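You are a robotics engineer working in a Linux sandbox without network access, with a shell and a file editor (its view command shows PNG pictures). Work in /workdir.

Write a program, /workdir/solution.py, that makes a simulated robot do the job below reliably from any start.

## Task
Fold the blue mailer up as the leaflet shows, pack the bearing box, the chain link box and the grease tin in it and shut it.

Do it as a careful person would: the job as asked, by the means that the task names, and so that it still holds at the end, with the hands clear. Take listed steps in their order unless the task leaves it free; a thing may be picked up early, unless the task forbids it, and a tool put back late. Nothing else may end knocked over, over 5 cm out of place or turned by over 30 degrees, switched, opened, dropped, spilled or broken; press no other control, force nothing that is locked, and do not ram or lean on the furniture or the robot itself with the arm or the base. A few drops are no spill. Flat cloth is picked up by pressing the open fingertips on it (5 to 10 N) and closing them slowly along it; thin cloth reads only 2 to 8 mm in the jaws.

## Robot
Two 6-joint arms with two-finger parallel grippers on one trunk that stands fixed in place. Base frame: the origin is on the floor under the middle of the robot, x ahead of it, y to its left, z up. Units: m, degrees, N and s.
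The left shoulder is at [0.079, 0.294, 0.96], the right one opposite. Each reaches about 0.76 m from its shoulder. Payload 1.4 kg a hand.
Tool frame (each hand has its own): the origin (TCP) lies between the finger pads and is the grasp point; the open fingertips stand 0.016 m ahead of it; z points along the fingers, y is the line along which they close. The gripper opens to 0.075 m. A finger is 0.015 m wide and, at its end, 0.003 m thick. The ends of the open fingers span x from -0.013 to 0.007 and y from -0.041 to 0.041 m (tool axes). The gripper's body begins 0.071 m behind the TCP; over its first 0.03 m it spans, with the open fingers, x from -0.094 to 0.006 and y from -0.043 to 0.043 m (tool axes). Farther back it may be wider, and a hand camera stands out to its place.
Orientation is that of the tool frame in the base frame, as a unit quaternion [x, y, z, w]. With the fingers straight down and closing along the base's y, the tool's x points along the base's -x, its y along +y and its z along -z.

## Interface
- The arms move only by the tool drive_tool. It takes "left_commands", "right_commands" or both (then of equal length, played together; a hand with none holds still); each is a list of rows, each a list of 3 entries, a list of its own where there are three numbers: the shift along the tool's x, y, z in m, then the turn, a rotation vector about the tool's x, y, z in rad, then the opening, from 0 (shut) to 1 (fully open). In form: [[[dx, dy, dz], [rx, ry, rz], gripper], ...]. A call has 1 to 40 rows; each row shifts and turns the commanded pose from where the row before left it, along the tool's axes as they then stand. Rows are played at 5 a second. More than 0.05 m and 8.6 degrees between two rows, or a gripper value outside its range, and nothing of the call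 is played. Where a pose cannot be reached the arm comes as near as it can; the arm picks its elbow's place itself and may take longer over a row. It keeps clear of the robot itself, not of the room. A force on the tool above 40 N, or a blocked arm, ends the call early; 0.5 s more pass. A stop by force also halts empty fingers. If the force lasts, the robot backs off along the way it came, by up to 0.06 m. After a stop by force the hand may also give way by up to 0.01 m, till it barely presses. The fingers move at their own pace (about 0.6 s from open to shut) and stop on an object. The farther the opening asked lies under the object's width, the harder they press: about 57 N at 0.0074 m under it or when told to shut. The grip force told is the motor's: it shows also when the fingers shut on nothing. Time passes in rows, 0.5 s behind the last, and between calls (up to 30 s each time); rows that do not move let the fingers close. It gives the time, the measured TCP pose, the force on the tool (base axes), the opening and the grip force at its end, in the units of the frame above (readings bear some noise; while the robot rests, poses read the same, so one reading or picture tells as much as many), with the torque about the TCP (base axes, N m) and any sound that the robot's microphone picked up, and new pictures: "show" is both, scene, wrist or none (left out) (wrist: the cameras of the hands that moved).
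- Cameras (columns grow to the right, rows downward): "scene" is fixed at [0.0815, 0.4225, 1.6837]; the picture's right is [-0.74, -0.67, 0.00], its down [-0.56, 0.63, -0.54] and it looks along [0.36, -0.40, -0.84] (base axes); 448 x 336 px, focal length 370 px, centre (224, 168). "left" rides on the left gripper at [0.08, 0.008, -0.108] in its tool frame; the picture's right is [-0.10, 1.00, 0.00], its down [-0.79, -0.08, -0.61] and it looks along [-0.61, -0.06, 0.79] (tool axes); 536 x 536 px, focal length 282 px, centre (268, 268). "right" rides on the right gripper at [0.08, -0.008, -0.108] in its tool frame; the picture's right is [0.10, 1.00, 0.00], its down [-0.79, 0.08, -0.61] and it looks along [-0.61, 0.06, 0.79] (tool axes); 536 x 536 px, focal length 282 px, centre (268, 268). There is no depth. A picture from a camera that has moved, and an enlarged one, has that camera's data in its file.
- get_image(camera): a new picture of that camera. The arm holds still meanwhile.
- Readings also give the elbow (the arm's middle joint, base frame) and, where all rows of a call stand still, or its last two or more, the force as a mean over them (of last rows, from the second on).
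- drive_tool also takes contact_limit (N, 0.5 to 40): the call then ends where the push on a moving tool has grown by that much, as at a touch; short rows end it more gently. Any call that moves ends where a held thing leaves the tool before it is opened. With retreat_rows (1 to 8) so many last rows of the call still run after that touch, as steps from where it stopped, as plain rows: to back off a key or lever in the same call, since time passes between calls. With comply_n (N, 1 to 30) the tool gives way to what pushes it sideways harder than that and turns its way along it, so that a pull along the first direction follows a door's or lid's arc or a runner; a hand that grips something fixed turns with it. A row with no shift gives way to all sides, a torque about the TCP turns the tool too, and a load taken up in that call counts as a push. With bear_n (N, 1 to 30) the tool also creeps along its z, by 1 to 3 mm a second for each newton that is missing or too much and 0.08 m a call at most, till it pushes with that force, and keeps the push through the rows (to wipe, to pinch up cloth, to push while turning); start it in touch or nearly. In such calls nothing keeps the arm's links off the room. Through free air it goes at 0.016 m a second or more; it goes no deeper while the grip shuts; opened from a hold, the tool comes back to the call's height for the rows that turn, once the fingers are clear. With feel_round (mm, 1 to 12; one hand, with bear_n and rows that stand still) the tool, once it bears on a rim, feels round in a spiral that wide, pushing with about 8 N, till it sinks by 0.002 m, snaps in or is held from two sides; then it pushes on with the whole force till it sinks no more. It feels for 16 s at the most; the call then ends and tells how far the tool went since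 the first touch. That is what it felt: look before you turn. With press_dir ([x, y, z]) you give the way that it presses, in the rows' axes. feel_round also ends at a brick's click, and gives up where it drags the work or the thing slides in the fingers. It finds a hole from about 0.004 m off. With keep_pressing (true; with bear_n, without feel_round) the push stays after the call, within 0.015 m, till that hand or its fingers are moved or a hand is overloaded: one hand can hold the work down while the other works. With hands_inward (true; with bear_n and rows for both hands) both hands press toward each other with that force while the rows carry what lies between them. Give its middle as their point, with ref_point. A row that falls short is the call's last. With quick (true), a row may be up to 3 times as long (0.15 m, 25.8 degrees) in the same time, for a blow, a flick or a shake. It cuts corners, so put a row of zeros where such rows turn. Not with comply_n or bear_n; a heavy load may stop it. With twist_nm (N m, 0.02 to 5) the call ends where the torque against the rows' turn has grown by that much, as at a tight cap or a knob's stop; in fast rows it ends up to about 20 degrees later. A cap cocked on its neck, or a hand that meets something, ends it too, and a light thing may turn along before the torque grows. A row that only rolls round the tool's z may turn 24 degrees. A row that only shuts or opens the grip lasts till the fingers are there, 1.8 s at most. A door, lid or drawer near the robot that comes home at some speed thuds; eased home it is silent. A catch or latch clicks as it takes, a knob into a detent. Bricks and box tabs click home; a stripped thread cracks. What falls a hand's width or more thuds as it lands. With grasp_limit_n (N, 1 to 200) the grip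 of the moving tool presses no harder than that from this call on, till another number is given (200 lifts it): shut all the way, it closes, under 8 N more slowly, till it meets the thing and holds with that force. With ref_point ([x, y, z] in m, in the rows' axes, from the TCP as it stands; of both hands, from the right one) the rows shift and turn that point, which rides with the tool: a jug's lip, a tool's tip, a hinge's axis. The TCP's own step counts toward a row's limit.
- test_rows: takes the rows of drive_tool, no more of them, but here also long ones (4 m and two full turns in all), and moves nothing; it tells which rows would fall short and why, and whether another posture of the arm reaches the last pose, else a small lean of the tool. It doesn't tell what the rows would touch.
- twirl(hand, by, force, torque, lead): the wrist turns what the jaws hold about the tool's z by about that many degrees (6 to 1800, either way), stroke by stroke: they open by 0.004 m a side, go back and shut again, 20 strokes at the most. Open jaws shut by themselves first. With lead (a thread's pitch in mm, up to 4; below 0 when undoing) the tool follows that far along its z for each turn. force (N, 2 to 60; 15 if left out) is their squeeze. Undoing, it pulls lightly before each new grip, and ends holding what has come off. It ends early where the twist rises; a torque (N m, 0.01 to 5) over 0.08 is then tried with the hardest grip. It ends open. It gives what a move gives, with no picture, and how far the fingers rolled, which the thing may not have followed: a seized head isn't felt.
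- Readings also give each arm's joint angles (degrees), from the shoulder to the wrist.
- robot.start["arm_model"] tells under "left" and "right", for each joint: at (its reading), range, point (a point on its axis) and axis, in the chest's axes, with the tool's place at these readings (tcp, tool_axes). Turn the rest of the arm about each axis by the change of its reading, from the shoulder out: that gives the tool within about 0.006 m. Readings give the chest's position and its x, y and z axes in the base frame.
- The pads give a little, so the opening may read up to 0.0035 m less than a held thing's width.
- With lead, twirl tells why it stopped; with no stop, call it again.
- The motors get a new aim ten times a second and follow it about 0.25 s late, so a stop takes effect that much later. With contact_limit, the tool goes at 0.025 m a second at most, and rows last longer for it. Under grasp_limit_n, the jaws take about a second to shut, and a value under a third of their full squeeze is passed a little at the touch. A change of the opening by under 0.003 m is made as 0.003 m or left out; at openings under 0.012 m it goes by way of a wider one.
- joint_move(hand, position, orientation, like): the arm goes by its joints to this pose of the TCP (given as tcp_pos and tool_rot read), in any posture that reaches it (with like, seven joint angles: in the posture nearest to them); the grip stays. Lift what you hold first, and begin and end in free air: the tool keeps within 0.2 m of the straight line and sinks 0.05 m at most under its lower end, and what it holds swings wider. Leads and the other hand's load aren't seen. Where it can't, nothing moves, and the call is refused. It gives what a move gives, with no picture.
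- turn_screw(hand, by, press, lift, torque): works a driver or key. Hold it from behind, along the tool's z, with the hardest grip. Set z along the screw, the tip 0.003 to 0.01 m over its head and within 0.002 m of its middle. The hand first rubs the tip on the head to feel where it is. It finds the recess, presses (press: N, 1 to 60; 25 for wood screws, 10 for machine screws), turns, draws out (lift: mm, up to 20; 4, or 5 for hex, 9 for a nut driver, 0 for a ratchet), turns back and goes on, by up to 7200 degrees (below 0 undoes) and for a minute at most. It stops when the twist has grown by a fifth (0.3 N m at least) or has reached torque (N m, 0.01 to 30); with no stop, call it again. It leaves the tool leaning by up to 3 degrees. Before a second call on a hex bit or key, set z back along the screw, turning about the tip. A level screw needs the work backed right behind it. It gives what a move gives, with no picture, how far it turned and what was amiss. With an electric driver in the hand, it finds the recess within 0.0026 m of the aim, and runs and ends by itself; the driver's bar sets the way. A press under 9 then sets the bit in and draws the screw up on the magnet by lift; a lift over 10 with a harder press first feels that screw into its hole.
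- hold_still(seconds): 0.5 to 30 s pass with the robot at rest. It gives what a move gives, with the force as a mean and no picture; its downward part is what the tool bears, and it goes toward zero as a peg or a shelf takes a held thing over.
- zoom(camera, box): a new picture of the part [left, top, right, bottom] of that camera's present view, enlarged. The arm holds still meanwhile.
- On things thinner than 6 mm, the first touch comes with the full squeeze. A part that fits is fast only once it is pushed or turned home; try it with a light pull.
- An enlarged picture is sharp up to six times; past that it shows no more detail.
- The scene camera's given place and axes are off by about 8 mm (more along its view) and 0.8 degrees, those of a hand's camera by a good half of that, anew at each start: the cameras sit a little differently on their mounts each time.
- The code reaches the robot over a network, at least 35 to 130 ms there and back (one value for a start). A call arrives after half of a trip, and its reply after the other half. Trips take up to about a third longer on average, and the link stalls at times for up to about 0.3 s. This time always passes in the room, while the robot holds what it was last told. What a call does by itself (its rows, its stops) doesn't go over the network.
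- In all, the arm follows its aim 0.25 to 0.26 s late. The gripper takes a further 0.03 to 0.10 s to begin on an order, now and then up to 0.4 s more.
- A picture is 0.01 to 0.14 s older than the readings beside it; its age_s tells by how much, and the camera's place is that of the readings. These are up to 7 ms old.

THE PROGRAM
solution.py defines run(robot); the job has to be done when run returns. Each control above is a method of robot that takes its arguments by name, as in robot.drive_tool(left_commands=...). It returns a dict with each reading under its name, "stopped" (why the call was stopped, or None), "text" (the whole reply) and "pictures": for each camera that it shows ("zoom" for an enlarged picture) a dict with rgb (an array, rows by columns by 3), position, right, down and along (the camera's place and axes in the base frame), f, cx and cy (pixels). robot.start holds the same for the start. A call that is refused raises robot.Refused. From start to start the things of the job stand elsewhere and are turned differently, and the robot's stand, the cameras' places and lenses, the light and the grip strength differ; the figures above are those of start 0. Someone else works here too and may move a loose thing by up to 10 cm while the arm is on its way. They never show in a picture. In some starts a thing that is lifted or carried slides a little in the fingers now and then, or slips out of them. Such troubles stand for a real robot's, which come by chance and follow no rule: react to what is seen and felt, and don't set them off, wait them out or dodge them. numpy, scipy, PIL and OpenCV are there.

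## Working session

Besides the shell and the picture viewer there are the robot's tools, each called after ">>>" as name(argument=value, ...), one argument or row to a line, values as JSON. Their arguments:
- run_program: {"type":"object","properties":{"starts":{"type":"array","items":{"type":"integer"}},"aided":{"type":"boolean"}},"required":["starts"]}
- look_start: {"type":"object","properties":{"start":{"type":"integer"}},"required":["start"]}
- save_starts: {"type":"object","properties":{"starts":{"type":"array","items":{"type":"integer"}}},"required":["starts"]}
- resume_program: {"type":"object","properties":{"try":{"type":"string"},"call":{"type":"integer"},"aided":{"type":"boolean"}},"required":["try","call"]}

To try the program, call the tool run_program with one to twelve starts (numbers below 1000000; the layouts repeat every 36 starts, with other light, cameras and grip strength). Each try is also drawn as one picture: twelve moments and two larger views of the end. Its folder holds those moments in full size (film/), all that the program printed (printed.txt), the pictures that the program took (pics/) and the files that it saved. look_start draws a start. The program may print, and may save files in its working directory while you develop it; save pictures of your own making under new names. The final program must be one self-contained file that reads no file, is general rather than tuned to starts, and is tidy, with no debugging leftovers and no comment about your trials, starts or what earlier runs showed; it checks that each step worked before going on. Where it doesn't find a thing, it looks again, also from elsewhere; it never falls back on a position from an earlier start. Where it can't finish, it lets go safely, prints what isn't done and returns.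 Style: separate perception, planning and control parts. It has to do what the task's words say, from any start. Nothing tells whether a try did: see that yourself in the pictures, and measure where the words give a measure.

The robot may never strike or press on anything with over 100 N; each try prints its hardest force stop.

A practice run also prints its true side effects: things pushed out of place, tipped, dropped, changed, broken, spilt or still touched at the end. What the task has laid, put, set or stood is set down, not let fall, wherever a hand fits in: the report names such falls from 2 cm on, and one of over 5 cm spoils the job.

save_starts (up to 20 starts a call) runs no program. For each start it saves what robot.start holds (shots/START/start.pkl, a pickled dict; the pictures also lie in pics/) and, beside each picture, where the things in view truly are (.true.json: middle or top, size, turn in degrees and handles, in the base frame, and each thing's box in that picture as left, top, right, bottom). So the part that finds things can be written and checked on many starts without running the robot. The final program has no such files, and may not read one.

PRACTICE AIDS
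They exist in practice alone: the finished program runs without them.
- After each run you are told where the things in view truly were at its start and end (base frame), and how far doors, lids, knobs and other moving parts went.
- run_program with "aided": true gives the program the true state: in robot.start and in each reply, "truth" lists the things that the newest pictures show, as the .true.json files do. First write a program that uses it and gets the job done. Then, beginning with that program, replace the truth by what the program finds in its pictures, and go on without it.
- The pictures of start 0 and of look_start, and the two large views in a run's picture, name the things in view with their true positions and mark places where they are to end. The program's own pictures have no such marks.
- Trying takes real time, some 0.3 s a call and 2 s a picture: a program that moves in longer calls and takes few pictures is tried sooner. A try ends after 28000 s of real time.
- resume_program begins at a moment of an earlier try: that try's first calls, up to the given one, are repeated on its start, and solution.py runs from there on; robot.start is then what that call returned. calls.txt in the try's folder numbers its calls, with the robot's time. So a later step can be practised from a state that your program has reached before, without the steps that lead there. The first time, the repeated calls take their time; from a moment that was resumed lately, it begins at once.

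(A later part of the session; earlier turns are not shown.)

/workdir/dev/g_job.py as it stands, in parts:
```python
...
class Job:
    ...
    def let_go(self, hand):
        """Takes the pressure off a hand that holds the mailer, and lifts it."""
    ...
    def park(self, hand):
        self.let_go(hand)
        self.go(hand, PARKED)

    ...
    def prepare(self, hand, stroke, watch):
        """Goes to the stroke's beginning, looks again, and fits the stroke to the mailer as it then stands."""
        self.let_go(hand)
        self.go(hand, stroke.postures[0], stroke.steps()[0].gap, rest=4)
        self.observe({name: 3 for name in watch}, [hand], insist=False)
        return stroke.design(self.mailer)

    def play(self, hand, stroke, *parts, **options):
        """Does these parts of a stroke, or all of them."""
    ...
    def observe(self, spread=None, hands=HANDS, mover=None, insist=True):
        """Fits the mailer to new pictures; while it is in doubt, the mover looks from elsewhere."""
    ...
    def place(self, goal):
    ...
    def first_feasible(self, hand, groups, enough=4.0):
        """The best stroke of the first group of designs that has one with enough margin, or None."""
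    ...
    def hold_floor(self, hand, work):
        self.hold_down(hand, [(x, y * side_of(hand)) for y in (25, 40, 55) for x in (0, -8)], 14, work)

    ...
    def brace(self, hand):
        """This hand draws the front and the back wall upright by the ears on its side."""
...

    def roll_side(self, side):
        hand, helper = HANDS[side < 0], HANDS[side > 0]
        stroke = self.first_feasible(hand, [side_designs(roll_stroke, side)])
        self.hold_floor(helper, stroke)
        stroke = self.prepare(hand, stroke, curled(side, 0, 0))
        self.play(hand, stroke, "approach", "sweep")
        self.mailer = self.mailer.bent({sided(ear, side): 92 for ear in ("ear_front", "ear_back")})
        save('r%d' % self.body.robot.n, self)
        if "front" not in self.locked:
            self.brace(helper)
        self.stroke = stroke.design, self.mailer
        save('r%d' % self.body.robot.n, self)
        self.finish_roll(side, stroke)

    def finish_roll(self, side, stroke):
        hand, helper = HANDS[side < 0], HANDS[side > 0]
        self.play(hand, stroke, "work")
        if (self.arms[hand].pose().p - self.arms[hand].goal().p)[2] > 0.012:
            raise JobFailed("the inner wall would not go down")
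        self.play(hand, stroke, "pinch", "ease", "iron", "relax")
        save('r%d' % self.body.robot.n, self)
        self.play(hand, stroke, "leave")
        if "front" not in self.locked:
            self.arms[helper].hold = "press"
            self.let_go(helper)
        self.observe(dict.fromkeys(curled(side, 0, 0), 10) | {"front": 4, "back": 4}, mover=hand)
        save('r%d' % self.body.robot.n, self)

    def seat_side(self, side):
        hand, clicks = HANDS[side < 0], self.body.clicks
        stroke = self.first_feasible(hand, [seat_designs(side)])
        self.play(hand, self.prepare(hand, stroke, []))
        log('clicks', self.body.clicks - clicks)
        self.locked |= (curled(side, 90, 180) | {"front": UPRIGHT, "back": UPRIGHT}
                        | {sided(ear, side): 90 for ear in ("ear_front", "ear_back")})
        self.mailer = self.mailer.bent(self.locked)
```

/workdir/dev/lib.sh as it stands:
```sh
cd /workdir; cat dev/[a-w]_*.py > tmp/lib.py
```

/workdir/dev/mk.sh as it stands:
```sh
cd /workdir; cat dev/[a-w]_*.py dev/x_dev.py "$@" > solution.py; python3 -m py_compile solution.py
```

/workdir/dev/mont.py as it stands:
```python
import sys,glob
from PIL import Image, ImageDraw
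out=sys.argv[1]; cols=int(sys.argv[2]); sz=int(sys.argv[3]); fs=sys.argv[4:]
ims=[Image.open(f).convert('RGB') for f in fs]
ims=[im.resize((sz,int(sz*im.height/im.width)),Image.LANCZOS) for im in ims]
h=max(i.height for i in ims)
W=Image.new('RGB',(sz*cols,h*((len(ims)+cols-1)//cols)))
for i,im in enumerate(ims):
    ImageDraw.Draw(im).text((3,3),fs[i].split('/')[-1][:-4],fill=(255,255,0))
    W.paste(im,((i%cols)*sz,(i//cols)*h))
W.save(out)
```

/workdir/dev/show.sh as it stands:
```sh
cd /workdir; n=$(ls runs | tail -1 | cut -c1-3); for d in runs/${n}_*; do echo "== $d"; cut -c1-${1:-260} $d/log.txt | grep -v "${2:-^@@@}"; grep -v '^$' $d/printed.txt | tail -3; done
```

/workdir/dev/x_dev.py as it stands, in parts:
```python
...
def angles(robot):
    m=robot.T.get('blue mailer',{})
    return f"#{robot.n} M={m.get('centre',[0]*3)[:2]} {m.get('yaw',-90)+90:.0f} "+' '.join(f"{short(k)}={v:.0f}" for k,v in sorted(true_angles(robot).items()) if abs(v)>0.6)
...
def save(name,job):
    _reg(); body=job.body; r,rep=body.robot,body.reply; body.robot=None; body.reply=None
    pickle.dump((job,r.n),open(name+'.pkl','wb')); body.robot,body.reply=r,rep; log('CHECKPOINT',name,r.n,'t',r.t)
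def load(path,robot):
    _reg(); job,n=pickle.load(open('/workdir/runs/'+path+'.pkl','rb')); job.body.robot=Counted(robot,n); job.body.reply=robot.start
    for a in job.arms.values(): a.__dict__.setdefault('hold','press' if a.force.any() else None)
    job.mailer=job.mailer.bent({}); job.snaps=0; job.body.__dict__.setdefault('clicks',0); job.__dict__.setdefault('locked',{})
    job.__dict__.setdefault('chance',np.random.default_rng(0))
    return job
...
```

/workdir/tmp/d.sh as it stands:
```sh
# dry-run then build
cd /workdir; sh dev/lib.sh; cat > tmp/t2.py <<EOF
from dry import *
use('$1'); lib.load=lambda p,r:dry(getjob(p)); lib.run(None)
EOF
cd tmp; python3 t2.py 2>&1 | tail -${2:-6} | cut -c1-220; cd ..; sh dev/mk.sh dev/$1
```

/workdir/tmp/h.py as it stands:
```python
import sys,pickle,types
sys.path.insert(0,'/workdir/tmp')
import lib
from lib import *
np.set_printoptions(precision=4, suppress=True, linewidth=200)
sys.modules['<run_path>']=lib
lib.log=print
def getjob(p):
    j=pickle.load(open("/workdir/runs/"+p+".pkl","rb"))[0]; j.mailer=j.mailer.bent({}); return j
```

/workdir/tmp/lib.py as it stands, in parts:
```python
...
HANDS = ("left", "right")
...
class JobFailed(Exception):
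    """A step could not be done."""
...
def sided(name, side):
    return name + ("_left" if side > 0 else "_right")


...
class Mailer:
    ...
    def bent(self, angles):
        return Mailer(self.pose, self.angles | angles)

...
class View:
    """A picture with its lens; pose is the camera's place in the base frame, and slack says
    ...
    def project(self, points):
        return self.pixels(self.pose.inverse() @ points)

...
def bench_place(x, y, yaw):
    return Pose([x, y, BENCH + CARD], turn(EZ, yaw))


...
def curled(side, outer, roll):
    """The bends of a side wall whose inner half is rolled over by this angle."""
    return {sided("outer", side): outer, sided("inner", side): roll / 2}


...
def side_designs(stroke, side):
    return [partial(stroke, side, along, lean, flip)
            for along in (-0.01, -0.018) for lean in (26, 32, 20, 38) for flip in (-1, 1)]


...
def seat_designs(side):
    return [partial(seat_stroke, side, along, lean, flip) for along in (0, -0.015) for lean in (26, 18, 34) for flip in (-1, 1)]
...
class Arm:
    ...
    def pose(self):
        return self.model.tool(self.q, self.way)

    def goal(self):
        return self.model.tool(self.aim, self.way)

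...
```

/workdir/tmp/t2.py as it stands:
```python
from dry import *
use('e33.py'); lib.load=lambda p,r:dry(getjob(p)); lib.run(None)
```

>>> resume_program(
  try="063_start0",
  call=366,
  aided=true,
)

```text
start 0: the program ran to its end; ended at 934 s after 13 calls; force stops 0; side effects: none; picture: runs/064_start0/film.png
truly, at the start (base frame, m): blue mailer middle [0.488, 0.246, 0.741], turned -85.0 degrees; bearing box middle [0.511, -0.099, 0.752], turned -27.0 degrees; blue mailer inside top [0.492, 0.246, 0.743], turned -85.0 degrees; chain link box middle [0.473, -0.162, 0.752], turned -34.0 degrees; grease tin middle [0.436, -0.224, 0.753], turned -31.0 degrees; blue mailer front wall middle [0.401, 0.238, 0.741], turned to 0.0 degrees (shut 90.0, open 0.0); blue mailer right front ear middle [0.412, 0.124, 0.741], turned to -0.0 degrees (shut 90.0, open 0.0); blue mailer left front ear middle [0.392, 0.353, 0.741], turned to -0.0 degrees (shut 90.0, open 0.0); blue mailer right outer wall middle [0.499, 0.121, 0.741], turned to -0.0 degrees (shut 90.0, open 0.0); blue mailer right wall top middle [0.502, 0.087, 0.741], turned to 0.0 degrees (shut 90.0, open 0.0); blue mailer left outer wall middle [0.477, 0.37, 0.741], turned to -0.0 degrees (shut 90.0, open 0.0); blue mailer right inner wall middle [0.505, 0.053, 0.741], turned to 0.0 degrees (shut 90.0, open 0.0); blue mailer back wall middle [0.576, 0.254, 0.741], turned to -0.0 degrees (shut 90.0, open 0.0); blue mailer left wall top middle [0.474, 0.405, 0.741], turned to 0.0 degrees (shut 90.0, open 0.0); blue mailer right back ear middle [0.584, 0.139, 0.741], turned to 0.0 degrees (shut 90.0, open 0.0); blue mailer left inner wall middle [0.471, 0.439, 0.741], turned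 to 0.0 degrees (shut 90.0, open 0.0)
truly, at the end (base frame, m): blue mailer middle [0.38, 0.231, 0.741], turned -93.0 degrees; bearing box middle [0.511, -0.099, 0.752], turned -27.0 degrees; blue mailer inside top [0.384, 0.23, 0.743], turned -93.0 degrees; grease tin middle [0.436, -0.224, 0.753], turned -31.0 degrees; blue mailer left lid wing middle [0.447, 0.333, 0.86], turned to 0.0 degrees (shut 90.0, open 0.0); blue mailer left inner wall middle [0.387, 0.387, 0.814], turned to 8.7 degrees (shut 90.0, open 0.0); blue mailer left front ear middle [0.353, 0.324, 0.771], turned to 86.0 degrees (shut 90.0, open 0.0); blue mailer left wall top middle [0.386, 0.377, 0.781], turned to 29.1 degrees (shut 90.0, open 0.0); blue mailer left back ear middle [0.417, 0.323, 0.773], turned to 81.1 degrees (shut 90.0, open 0.0); blue mailer left outer wall middle [0.385, 0.35, 0.76], turned to 35.5 degrees (shut 90.0, open 0.0); blue mailer right wall top middle [0.376, 0.141, 0.805], turned to 80.7 degrees (shut 90.0, open 0.0); blue mailer right outer wall middle [0.376, 0.137, 0.773], turned to 89.6 degrees (shut 90.0, open 0.0); blue mailer right back ear middle [0.409, 0.139, 0.773], turned to 89.5 degrees (shut 90.0, open 0.0); blue mailer right inner wall middle [0.376, 0.144, 0.775], turned to 98.5 degrees (shut 90.0, open 0.0); blue mailer right lid wing middle [0.438, 0.123, 0.86], turned to -0.2 degrees (shut 90.0, open 0.0); blue mailer lid middle [0.443, 0.228, 0.859], turned to -0.8 degrees (shut 90.0, open 0.0)
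truly, parts that move: blue mailer front wall turns from 90 (shut) to 0 (open) degrees: 0 at the start, 0 to 90.9 on the way, 90.9 at the end; blue mailer right front ear turns from 90 (shut) to 0 (open) degrees: -0 at the start, -0 to 104 on the way, 89.5 at the end; blue mailer left front ear turns from 90 (shut) to 0 (open) degrees: -0 at the start, -0 to 88.5 on the way, 86 at the end; blue mailer right outer wall turns from 90 (shut) to 0 (open) degrees: -0 at the start, -0 to 91.8 on the way, 89.6 at the end; blue mailer right wall top turns from 90 (shut) to 0 (open) degrees: 0 at the start, 0 to 98.5 on the way, 80.7 at the end; blue mailer left outer wall turns from 90 (shut) to 0 (open) degrees: -0 at the start, -0 to 87 on the way, 35.5 at the end; blue mailer right inner wall turns from 90 (shut) to 0 (open) degrees: 0 at the start, 0 to 111.4 on the way, 98.5 at the end; blue mailer back wall turns from 90 (shut) to 0 (open) degrees: -0 at the start, -0 to 89.4 on the way, 71.8 at the end
```

```bash
cd /workdir; sh dev/show.sh 200 settle
```

```text
== runs/064_start0
      #367 innerR=49 topR=98 M=[0.382, 0.231, 0.741] -3.0 t0
    work err [ 2  3 -1] F [-1 -4  2] gap 36.6
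      #368 innerR=111 topR=69
    pinch err [ 4  1 -1] F [ 1  2 -2] gap 8.5
    ease err [ 2  2 -2] F [ 1  4 -1] gap 9.0
      #370 innerR=100 topR=80
   SOUND 370 click, click
    iron err [-3  1 -2] F [-2 -2 22] gap 9.2
    relax err [0 4 4] F [-3 -5  7] gap 9.2
CHECKPOINT r371 371 t 905.9
  see#375 [0.371 0.225] -3.3 s0.91/339 front=91 back=87 innerL=19(9) ebR=92(90) efR=92(90) outerR=92(90) innerR=77(98) ['inner_right']
  see#377 [0.371 0.226] -3.3 s0.86/416 front=91 back=87 innerL=19(9) ebR=92(90) efR=92(90) outerR=92(90) innerR=72(98) ['inner_right']
  see#379 [0.371 0.226] -3.4 s0.86/476 front=91 back=87 innerL=19(9) ebR=92(90) outerR=92(90) innerR=79(98) ['inner_right']
CHECKPOINT r379 379 t 933.7
```

```bash
cd /workdir; python3 - <<'EOF'
s=open('dev/g_job.py').read()
old=s[s.index("    def roll_side(self"):]
new='''    def roll_side(self, side):
        hand, helper = HANDS[side < 0], HANDS[side > 0]
        stroke = self.first_feasible(hand, [side_designs(roll_stroke, side)])
        self.hold_floor(helper, stroke)
        stroke = self.prepare(hand, stroke, curled(side, 0, 0))
        self.play(hand, stroke, "approach", "sweep")
        self.mailer = self.mailer.bent({sided(ear, side): 95 for ear in ("ear_front", "ear_back")})
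        if not self.locked:
            self.brace(helper)
        self.play(hand, stroke, "work")
        if (self.arms[hand].pose().p - self.arms[hand].goal().p)[2] > 0.012:
            raise JobFailed("the inner wall would not go down")
        self.play(hand, stroke, "pinch", "ease", "iron", "relax", "leave")
        if not self.locked:
            self.arms[helper].hold = "press"
            self.let_go(helper)

    def close_side(self, side):
        """Rolls the inner wall down till both its tabs have clicked into the floor."""
        hand, (outer, inner) = HANDS[side < 0], curled(side, 0, 0)
        home = self.body.clicks + 2
        for _ in range(4):
            if self.mailer.angles[outer] < 78:
                self.roll_side(side)
            else:
                self.play(hand, self.prepare(hand, self.first_feasible(hand, [seat_designs(side)]), []))
            if self.body.clicks >= home:
                return self.lock_side(side)
            self.observe({outer: 15, inner: 15, "front": 4, "back": 4}, mover=hand)
        raise JobFailed(f"the tabs of the {inner} wall would not click home")

    def lock_side(self, side):
        self.locked |= curled(side, 90, 180) | {sided(ear, side): 90 for ear in ("ear_front", "ear_back")}
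        self.mailer = self.mailer.bent(self.locked)
        self.observe({sided(ear, -side): 6 for ear in ("ear_front", "ear_back")})
'''
s=s.replace(old,new)
open('dev/g_job.py','w').write(s)
EOF
cat > dev/e33.py <<'EOF'
@guarded
def run(robot):
    job=load('064_start0/r379',robot)
    job.lock_side(-1)
    save('t1',job)
    job.close_side(1)
    save('t2',job)
    job.place(bench_place(.375,.125,0))
    job.let_go('right')
    job.park('left')
    save('t3',job)
EOF
sh tmp/d.sh e33.py 8
```

```text
Traceback (most recent call last):
  File "/workdir/tmp/t2.py", line 2, in <module>
    use('e33.py'); lib.load=lambda p,r:dry(getjob(p)); lib.run(None)
                                                       ~~~~~~~^^^^^^
  File "<string>", line 6, in run
  File "/workdir/tmp/lib.py", line 2022, in close_side
    raise JobFailed(f"the tabs of the {inner} wall would not click home")
lib.JobFailed: the tabs of the inner_left wall would not click home
```

>>> resume_program(
  try="064_start0",
  call=379,
  aided=true,
)

```text
start 0: the program ran to its end; ended at 995 s after 24 calls; force stops 0; side effects: none; picture: runs/065_start0/film.png
truly, at the start (base frame, m): blue mailer middle [0.488, 0.246, 0.741], turned -85.0 degrees; bearing box middle [0.511, -0.099, 0.752], turned -27.0 degrees; blue mailer inside top [0.492, 0.246, 0.743], turned -85.0 degrees; chain link box middle [0.473, -0.162, 0.752], turned -34.0 degrees; grease tin middle [0.436, -0.224, 0.753], turned -31.0 degrees; blue mailer front wall middle [0.401, 0.238, 0.741], turned to 0.0 degrees (shut 90.0, open 0.0); blue mailer right front ear middle [0.412, 0.124, 0.741], turned to -0.0 degrees (shut 90.0, open 0.0); blue mailer left front ear middle [0.392, 0.353, 0.741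], turned to -0.0 degrees (shut 90.0, open 0.0); blue mailer right outer wall middle [0.499, 0.121, 0.741], turned to -0.0 degrees (shut 90.0, open 0.0); blue mailer right wall top middle [0.502, 0.087, 0.741], turned to 0.0 degrees (shut 90.0, open 0.0); blue mailer left outer wall middle [0.477, 0.37, 0.741], turned to -0.0 degrees (shut 90.0, open 0.0); blue mailer right inner wall middle [0.505, 0.053, 0.741], turned to 0.0 degrees (shut 90.0, open 0.0); blue mailer back wall middle [0.576, 0.254, 0.741], turned to -0.0 degrees (shut 90.0, open 0.0); blue mailer left wall top middle [0.474, 0.405, 0.741], turned to 0.0 degrees (shut 90.0, open 0.0); blue mailer right back ear middle [0.584, 0.139, 0.741], turned to 0.0 degrees (shut 90.0, open 0.0); blue mailer left inner wall middle [0.471, 0.439, 0.741], turned to 0.0 degrees (shut 90.0, open 0.0)
truly, at the end (base frame, m): blue mailer middle [0.376, 0.131, 0.741], turned -89.0 degrees; bearing box middle [0.511, -0.099, 0.752], turned -27.0 degrees; blue mailer inside top [0.38, 0.131, 0.743], turned -89.0 degrees; chain link box middle [0.473, -0.162, 0.752], turned -34.0 degrees; blue mailer right wall top middle [0.377, 0.041, 0.805], turned to 81.1 degrees (shut 90.0, open 0.0); blue mailer right inner wall middle [0.377, 0.045, 0.775], turned to 98.2 degrees (shut 90.0, open 0.0); blue mailer right outer wall middle [0.377, 0.037, 0.773], turned to 89.6 degrees (shut 90.0, open 0.0); blue mailer right front ear middle [0.346, 0.041, 0.771], turned to 89.5 degrees (shut 90.0, open 0.0); blue mailer right lid wing middle [0.436, 0.026, 0.86], turned to -0.2 degrees (shut 90.0, open 0.0); blue mailer lid middle [0.435, 0.131, 0.859], turned to -0.3 degrees (shut 90.0, open 0.0); blue mailer front wall middle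 [0.32, 0.13, 0.773], turned to 90.6 degrees (shut 90.0, open 0.0); blue mailer back wall middle [0.433, 0.131, 0.773], turned to 89.1 degrees (shut 90.0, open 0.0); blue mailer tuck flap middle [0.436, 0.131, 0.942], turned to -0.0 degrees (shut 90.0, open 0.0); blue mailer left wall top middle [0.375, 0.221, 0.805], turned to 80.6 degrees (shut 90.0, open 0.0); blue mailer left inner wall middle [0.375, 0.217, 0.775], turned to 98.7 degrees (shut 90.0, open 0.0); blue mailer left outer wall middle [0.375, 0.224, 0.773], turned to 89.6 degrees (shut 90.0, open 0.0)
truly, parts that move: blue mailer front wall turns from 90 (shut) to 0 (open) degrees: 0 at the start, 0 to 90.9 on the way, 90.6 at the end; blue mailer right front ear turns from 90 (shut) to 0 (open) degrees: -0 at the start, -0 to 89.8 on the way, 89.5 at the end; blue mailer left front ear turns from 90 (shut) to 0 (open) degrees: -0 at the start, -0 to 90 on the way, 89.5 at the end; blue mailer right outer wall turns from 90 (shut) to 0 (open) degrees: -0 at the start, -0 to 90.3 on the way, 89.6 at the end; blue mailer right wall top turns from 90 (shut) to 0 (open) degrees: 0 at the start, 0 to 98.5 on the way, 81.1 at the end; blue mailer left outer wall turns from 90 (shut) to 0 (open) degrees: -0 at the start, -0 to 90.4 on the way, 89.6 at the end; blue mailer right inner wall turns from 90 (shut) to 0 (open) degrees: 0 at the start, 0 to 111.4 on the way, 98.2 at the end; blue mailer back wall turns from 90 (shut) to 0 (open) degrees: -0 at the start, -0 to 89.1 on the way, 89.1 at the end
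```

```bash
cd /workdir; sh dev/show.sh 200 settle
```

```text
== runs/065_start0
  see#381 [0.37  0.225] -3.5 s0.86/271 ebL=80 efL=85 innerL=19(9) 
CHECKPOINT t1 381 t 933.8
plan left roll_stroke 1 -0.01 26 -1 m15
hold right (-0.01, 26) 13.7
      #382 M=[0.38, 0.231, 0.741] -3.0 t0
  see#383 [0.371 0.229] -3.1 s0.84/152 innerL=19(9) 
    press err [ -4   1 -13] F [-1  2 13] gap 9.7
  see#387 [0.374 0.228] -2.5 s0.92/226 innerL=19(9) 
      #389 ebL=90 efL=90 innerL=19 outerL=90 topL=78
    sweep err [ 4  2 -1] F [3 2 2] gap 40.0
      #390 innerL=48 topL=99
    work err [4 1 0] F [0 0 4] gap 36.3
      #391 innerL=108 topL=72
    pinch err [4 1 2] F [-3 -1  4] gap 8.5
    ease err [4 0 1] F [-3 -2  4] gap 9.0
      #393 innerL=100 topL=81
   SOUND 393 click, click
    iron err [ 1 -1  0] F [-1  0 20] gap 9.2
    relax err [ 5 -1  2] F [-3  0 14] gap 9.2
  see#397 [0.372 0.227] -2.6 s0.90/239 
CHECKPOINT t2 397 t 981.5
      #399 M=[0.377, 0.131, 0.743] 0.0 t2
  see#401 [0.37  0.127] -0.1 s0.93/196 
      #402 M=[0.376, 0.131, 0.741] 1.0 t0
CHECKPOINT t3 403 t 994.8
```

```bash
cd /workdir; ls shots | tr '\n' ' '; ls shots/0 shots/0/pics; python3 - <<'EOF'
import json,glob
d=json.load(open(glob.glob('shots/0/pics/*right.true.json')[0]))
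for t in (d if isinstance(d,list) else d['things']):
    if 'mailer' not in t['name']: print(t)
EOF
python3 dev/mont.py tmp/m.png 4 380 $(for s in 0 3 9 13 17 22 28 33; do ls shots/$s/pics/*right.png; done)
```

```text
0 1 10 11 12 13 14 15 16 17 18 19 2 20 21 22 23 24 25 26 27 28 29 3 30 31 32 33 34 35 4 5 6 7 8 9 shots/0:
pics
start.pkl

shots/0/pics:
000_left.json
000_left.png
000_left.true.json
000_right.json
000_right.png
000_right.true.json
000_scene.json
000_scene.png
000_scene.true.json
{'name': 'bearing box', 'centre': [0.511, -0.099, 0.752], 'size': [0.046, 0.044, 0.017], 'yaw': -27.0, 'tilt': 0, 'foot_top_z': [0.744, 0.761], 'box': [418, 283, 459, 314]}
{'name': 'chain link box', 'centre': [0.473, -0.162, 0.752], 'size': [0.06, 0.036, 0.017], 'yaw': -34.0, 'tilt': 0, 'foot_top_z': [0.744, 0.761], 'box': [391, 261, 437, 298]}
{'name': 'grease tin', 'centre': [0.436, -0.224, 0.753], 'size': [0.046, 0.046, 0.018], 'yaw': -31.0, 'tilt': 0, 'foot_top_z': [0.744, 0.762], 'box': [370, 245, 403, 274]}
```

View /workdir/tmp/m.png

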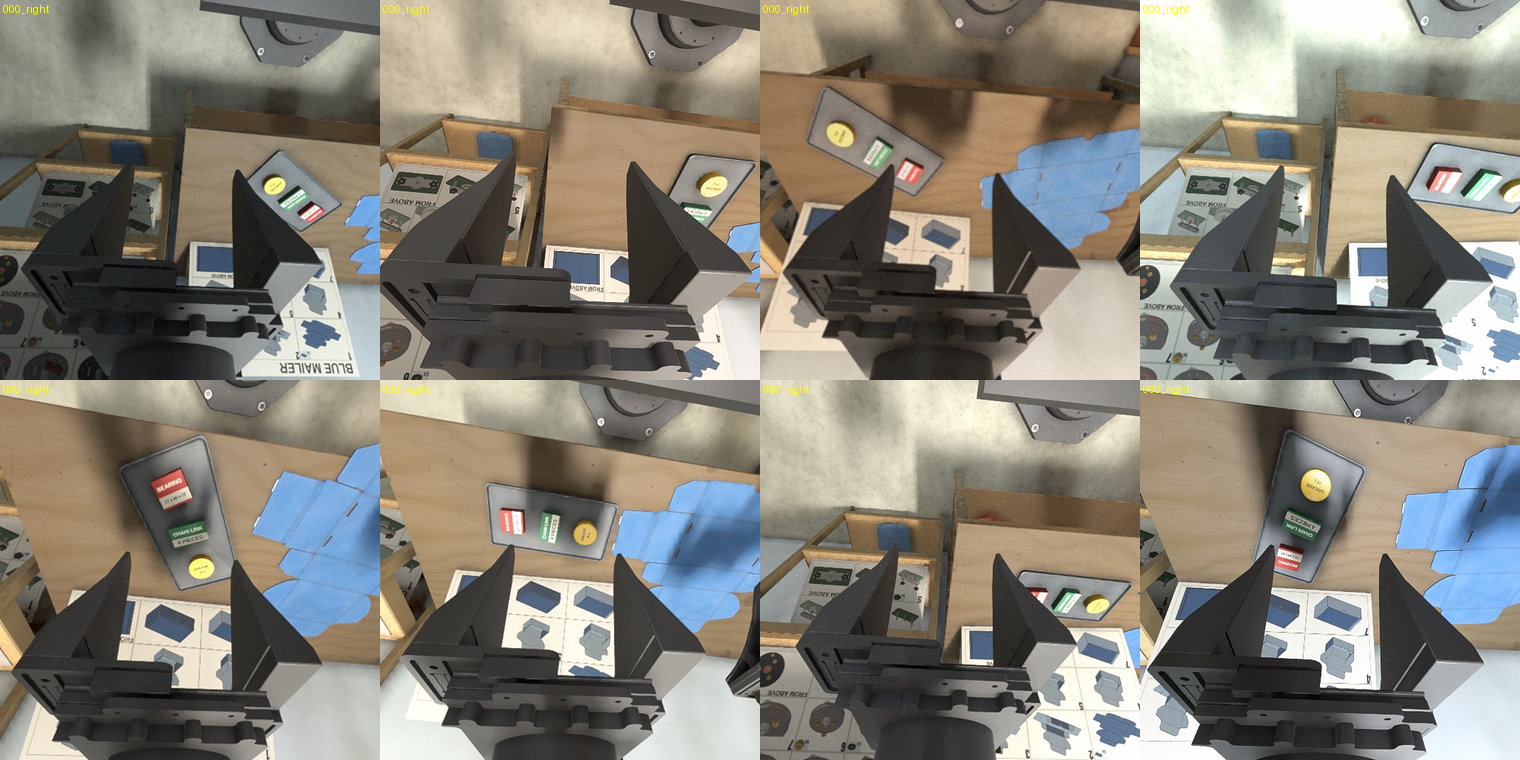

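```bash
cd /workdir; python3 - <<'EOF'
import json,glob
names=set()
for s in range(36):
    T={}
    for f in glob.glob(f'shots/{s}/pics/*.true.json'):
        d=json.load(open(f))
        for t in (d if isinstance(d,list) else d['things']): T[t['name']]=t
    names|={n for n in T if 'mailer' not in n}
    print(s,*[f"{n[0]}({T[n]['centre'][0]:.2f},{T[n]['centre'][1]:.2f}){T[n]['yaw']:.0f}" for n in ('bearing box','chain link box','grease tin') if n in T],'M',T['blue mailer']['centre'][:2])
print(names)
EOF
cat tmp/tab.py | head -30; python3 dev/mont.py tmp/m.png 4 380 $(for s in 0 3 9 13 17 22 28 33; do ls shots/$s/pics/*scene.png; done)
```

```text
0 b(0.51,-0.10)-27 c(0.47,-0.16)-34 g(0.44,-0.22)-31 M [0.488, 0.246]
1 b(0.43,-0.18)-17 c(0.40,-0.25)-24 g(0.38,-0.32)-21 M [0.384, 0.147]
2 b(0.43,-0.13)98 c(0.50,-0.13)91 g(0.57,-0.12)94 M [0.441, 0.263]
3 b(0.52,-0.17)-86 c(0.45,-0.17)-93 g(0.38,-0.17)-90 M [0.465, 0.179]
4 b(0.30,-0.40)149 c(0.34,-0.34)142 g(0.39,-0.28)145 M [0.403, 0.069]
5 b(0.47,-0.25)-83 c(0.39,-0.26)-90 g(0.32,-0.26)-87 M [0.345, 0.087]
6 b(0.55,-0.10)-95 c(0.48,-0.09)-102 g(0.41,-0.07)-99 M [0.473, 0.274]
7 b(0.41,-0.06)6 c(0.42,-0.14)-1 g(0.42,-0.21)2 M [0.441, 0.249]
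8 b(0.43,-0.21)-171 c(0.42,-0.14)-178 g(0.42,-0.07)-175 M [0.409, 0.237]
9 b(0.45,-0.23)-28 c(0.41,-0.30)-35 g(0.37,-0.36)-32 M [0.46, 0.157]
10 b(0.40,-0.22)160 c(0.43,-0.15)153 g(0.46,-0.09)156 M [0.481, 0.265]
11 b(0.47,-0.12)-89 c(0.40,-0.12)-96 g(0.33,-0.12)-93 M [0.444, 0.207]
12 b(0.44,-0.23)-171 c(0.43,-0.15)-178 g(0.42,-0.08)-175 M [0.412, 0.268]
13 b(0.41,-0.23)179 c(0.42,-0.16)172 g(0.42,-0.09)175 M [0.456, 0.28]
14 b(0.47,-0.39)-177 c(0.47,-0.32)176 g(0.48,-0.24)179 M [0.395, 0.088]
15 b(0.53,-0.41)-170 c(0.52,-0.34)-177 g(0.51,-0.27)-174 M [0.479, 0.129]
16 b(0.42,-0.15)-22 c(0.39,-0.21)-29 g(0.36,-0.28)-26 M [0.449, 0.155]
17 b(0.36,-0.19)121 c(0.42,-0.15)114 g(0.49,-0.12)117 M [0.39, 0.183]
18 b(0.40,-0.15)-6 c(0.38,-0.23)-13 g(0.37,-0.30)-10 M [0.422, 0.224]
19 b(0.39,-0.21)-47 c(0.34,-0.26)-54 g(0.28,-0.30)-51 M [0.333, 0.105]
20 b(0.51,-0.35)-165 c(0.50,-0.28)-172 g(0.48,-0.21)-169 M [0.495, 0.094]
21 b(0.33,-0.12)23 c(0.35,-0.19)16 g(0.37,-0.26)19 M [0.303, 0.277]
22 b(0.38,-0.30)-177 c(0.38,-0.22)176 g(0.38,-0.15)180 M [0.364, 0.139]
23 b(0.40,-0.23)151 c(0.44,-0.17)144 g(0.47,-0.11)147 M [0.478, 0.273]
24 b(0.41,-0.07)-12 c(0.39,-0.15)-19 g(0.37,-0.21)-16 M [0.378, 0.203]
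25 b(0.36,-0.17)155 c(0.39,-0.10)148 g(0.43,-0.04)151 M [0.427, 0.276]
26 b(0.47,-0.27)-160 c(0.45,-0.20)-167 g(0.43,-0.13)-164 M [0.395, 0.21]
27 b(0.46,-0.30)-164 c(0.44,-0.23)-171 g(0.43,-0.16)-168 M [0.453, 0.166]
28 b(0.49,-0.24)-178 c(0.49,-0.17)175 g(0.49,-0.10)178 M [0.485, 0.222]
29 b(0.36,-0.17)92 c(0.43,-0.17)85 g(0.50,-0.17)88 M [0.475, 0.181]
30 b(0.26,-0.14)96 c(0.34,-0.14)89 g(0.41,-0.14)92 M [0.404, 0.174]
31 b(0.40,-0.11)2 c(0.39,-0.19)-5 g(0.39,-0.26)-2 M [0.421, 0.239]
32 b(0.50,-0.34)179 c(0.51,-0.27)172 g(0.51,-0.20)175 M [0.458, 0.088]
33 b(0.46,-0.29)-104 c(0.39,-0.27)-111 g(0.32,-0.25)-108 M [0.35, 0.132]
34 b(0.37,-0.27)80 c(0.44,-0.29)73 g(0.51,-0.30)76 M [0.401, 0.174]
35 b(0.41,-0.27)94 c(0.49,-0.27)87 g(0.56,-0.27)90 M [0.461, 0.076]
{'bearing box', 'grease tin', 'spares tray', 'chain link box'}
import json,pickle,numpy as np
names=set()
for s in range(36):
    T={}
    for c in ['scene','left','right']:
        for t in json.load(open(f'shots/{s}/pics/000_{c}.true.json'))['things']:
            T[t['name']]=t
    names|=set(T)
    st=pickle.load(open(f'shots/{s}/start.pkl','rb'))
    m=T.get('blue mailer')
    o=f"{s:2d} M {m['centre']} {m['size']} {m['yaw']} " if m else f'{s} none'
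    for n in ['bearing box','chain link box','grease tin']:
        t=T.get(n)
        o+=f"| {t['centre'][:2]} {t['size']} {t['yaw']} " if t else '| -'
    print(o)
    print('    ',st['left_tcp_pos'],st['right_tcp_pos'],st['chest position'],np.round(st['pictures']['scene']['position'],2),st['pictures']['scene']['f'],st['pictures']['left']['f'], st['pictures']['right']['f'])
print(names)
```

View /workdir/tmp/m.png

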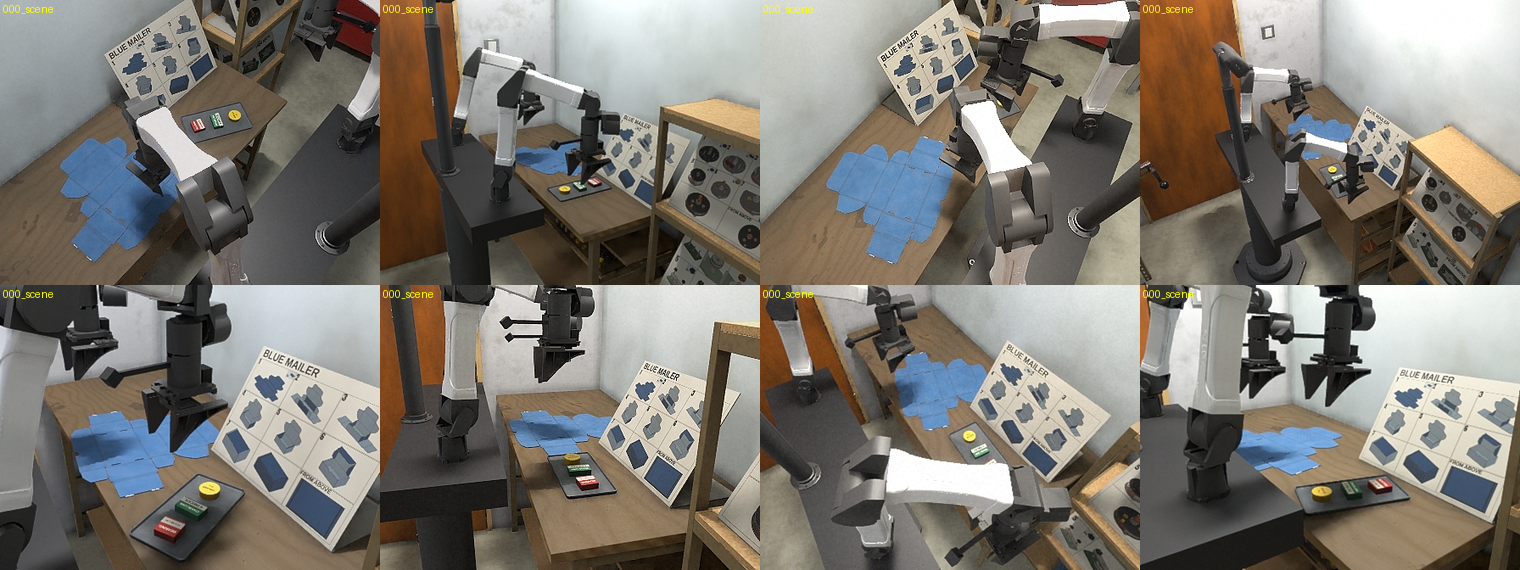

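```bash
cd /workdir/tmp; cat > t.py <<'EOF'
from h import *
ims=[]
for s in range(36):
    st=pickle.load(open(f'../shots/{s}/start.pkl','rb')); v=View(st['pictures']['right'])
    xs,ys=np.arange(.80,.15,-.0035),np.arange(.15,-.70,-.0035)
    g=np.stack(np.meshgrid(xs,ys,[.742],indexing='ij'),-1)[:,:,0]; px=v.project(g).astype('f4')
    im=cv2.remap(v.rgb[...,::-1].astype('u1'),px[...,0],px[...,1],cv2.INTER_LINEAR)
    for y in (0,-.2,-.4,-.6): cv2.line(im,(int((.15-y)/.0035),0),(int((.15-y)/.0035),6),(0,255,255),1)
    for x in (.3,.5,.7): cv2.line(im,(0,int((.8-x)/.0035)),(6,int((.8-x)/.0035)),(0,255,255),1)
    cv2.putText(im,str(s),(10,14),0,.5,(0,255,255),1); ims.append(im)
cv2.imwrite('m.png',np.vstack([np.hstack(ims[i:i+6]) for i in range(0,36,6)]))
EOF
python3 t.py
```

```text
(no output)
```

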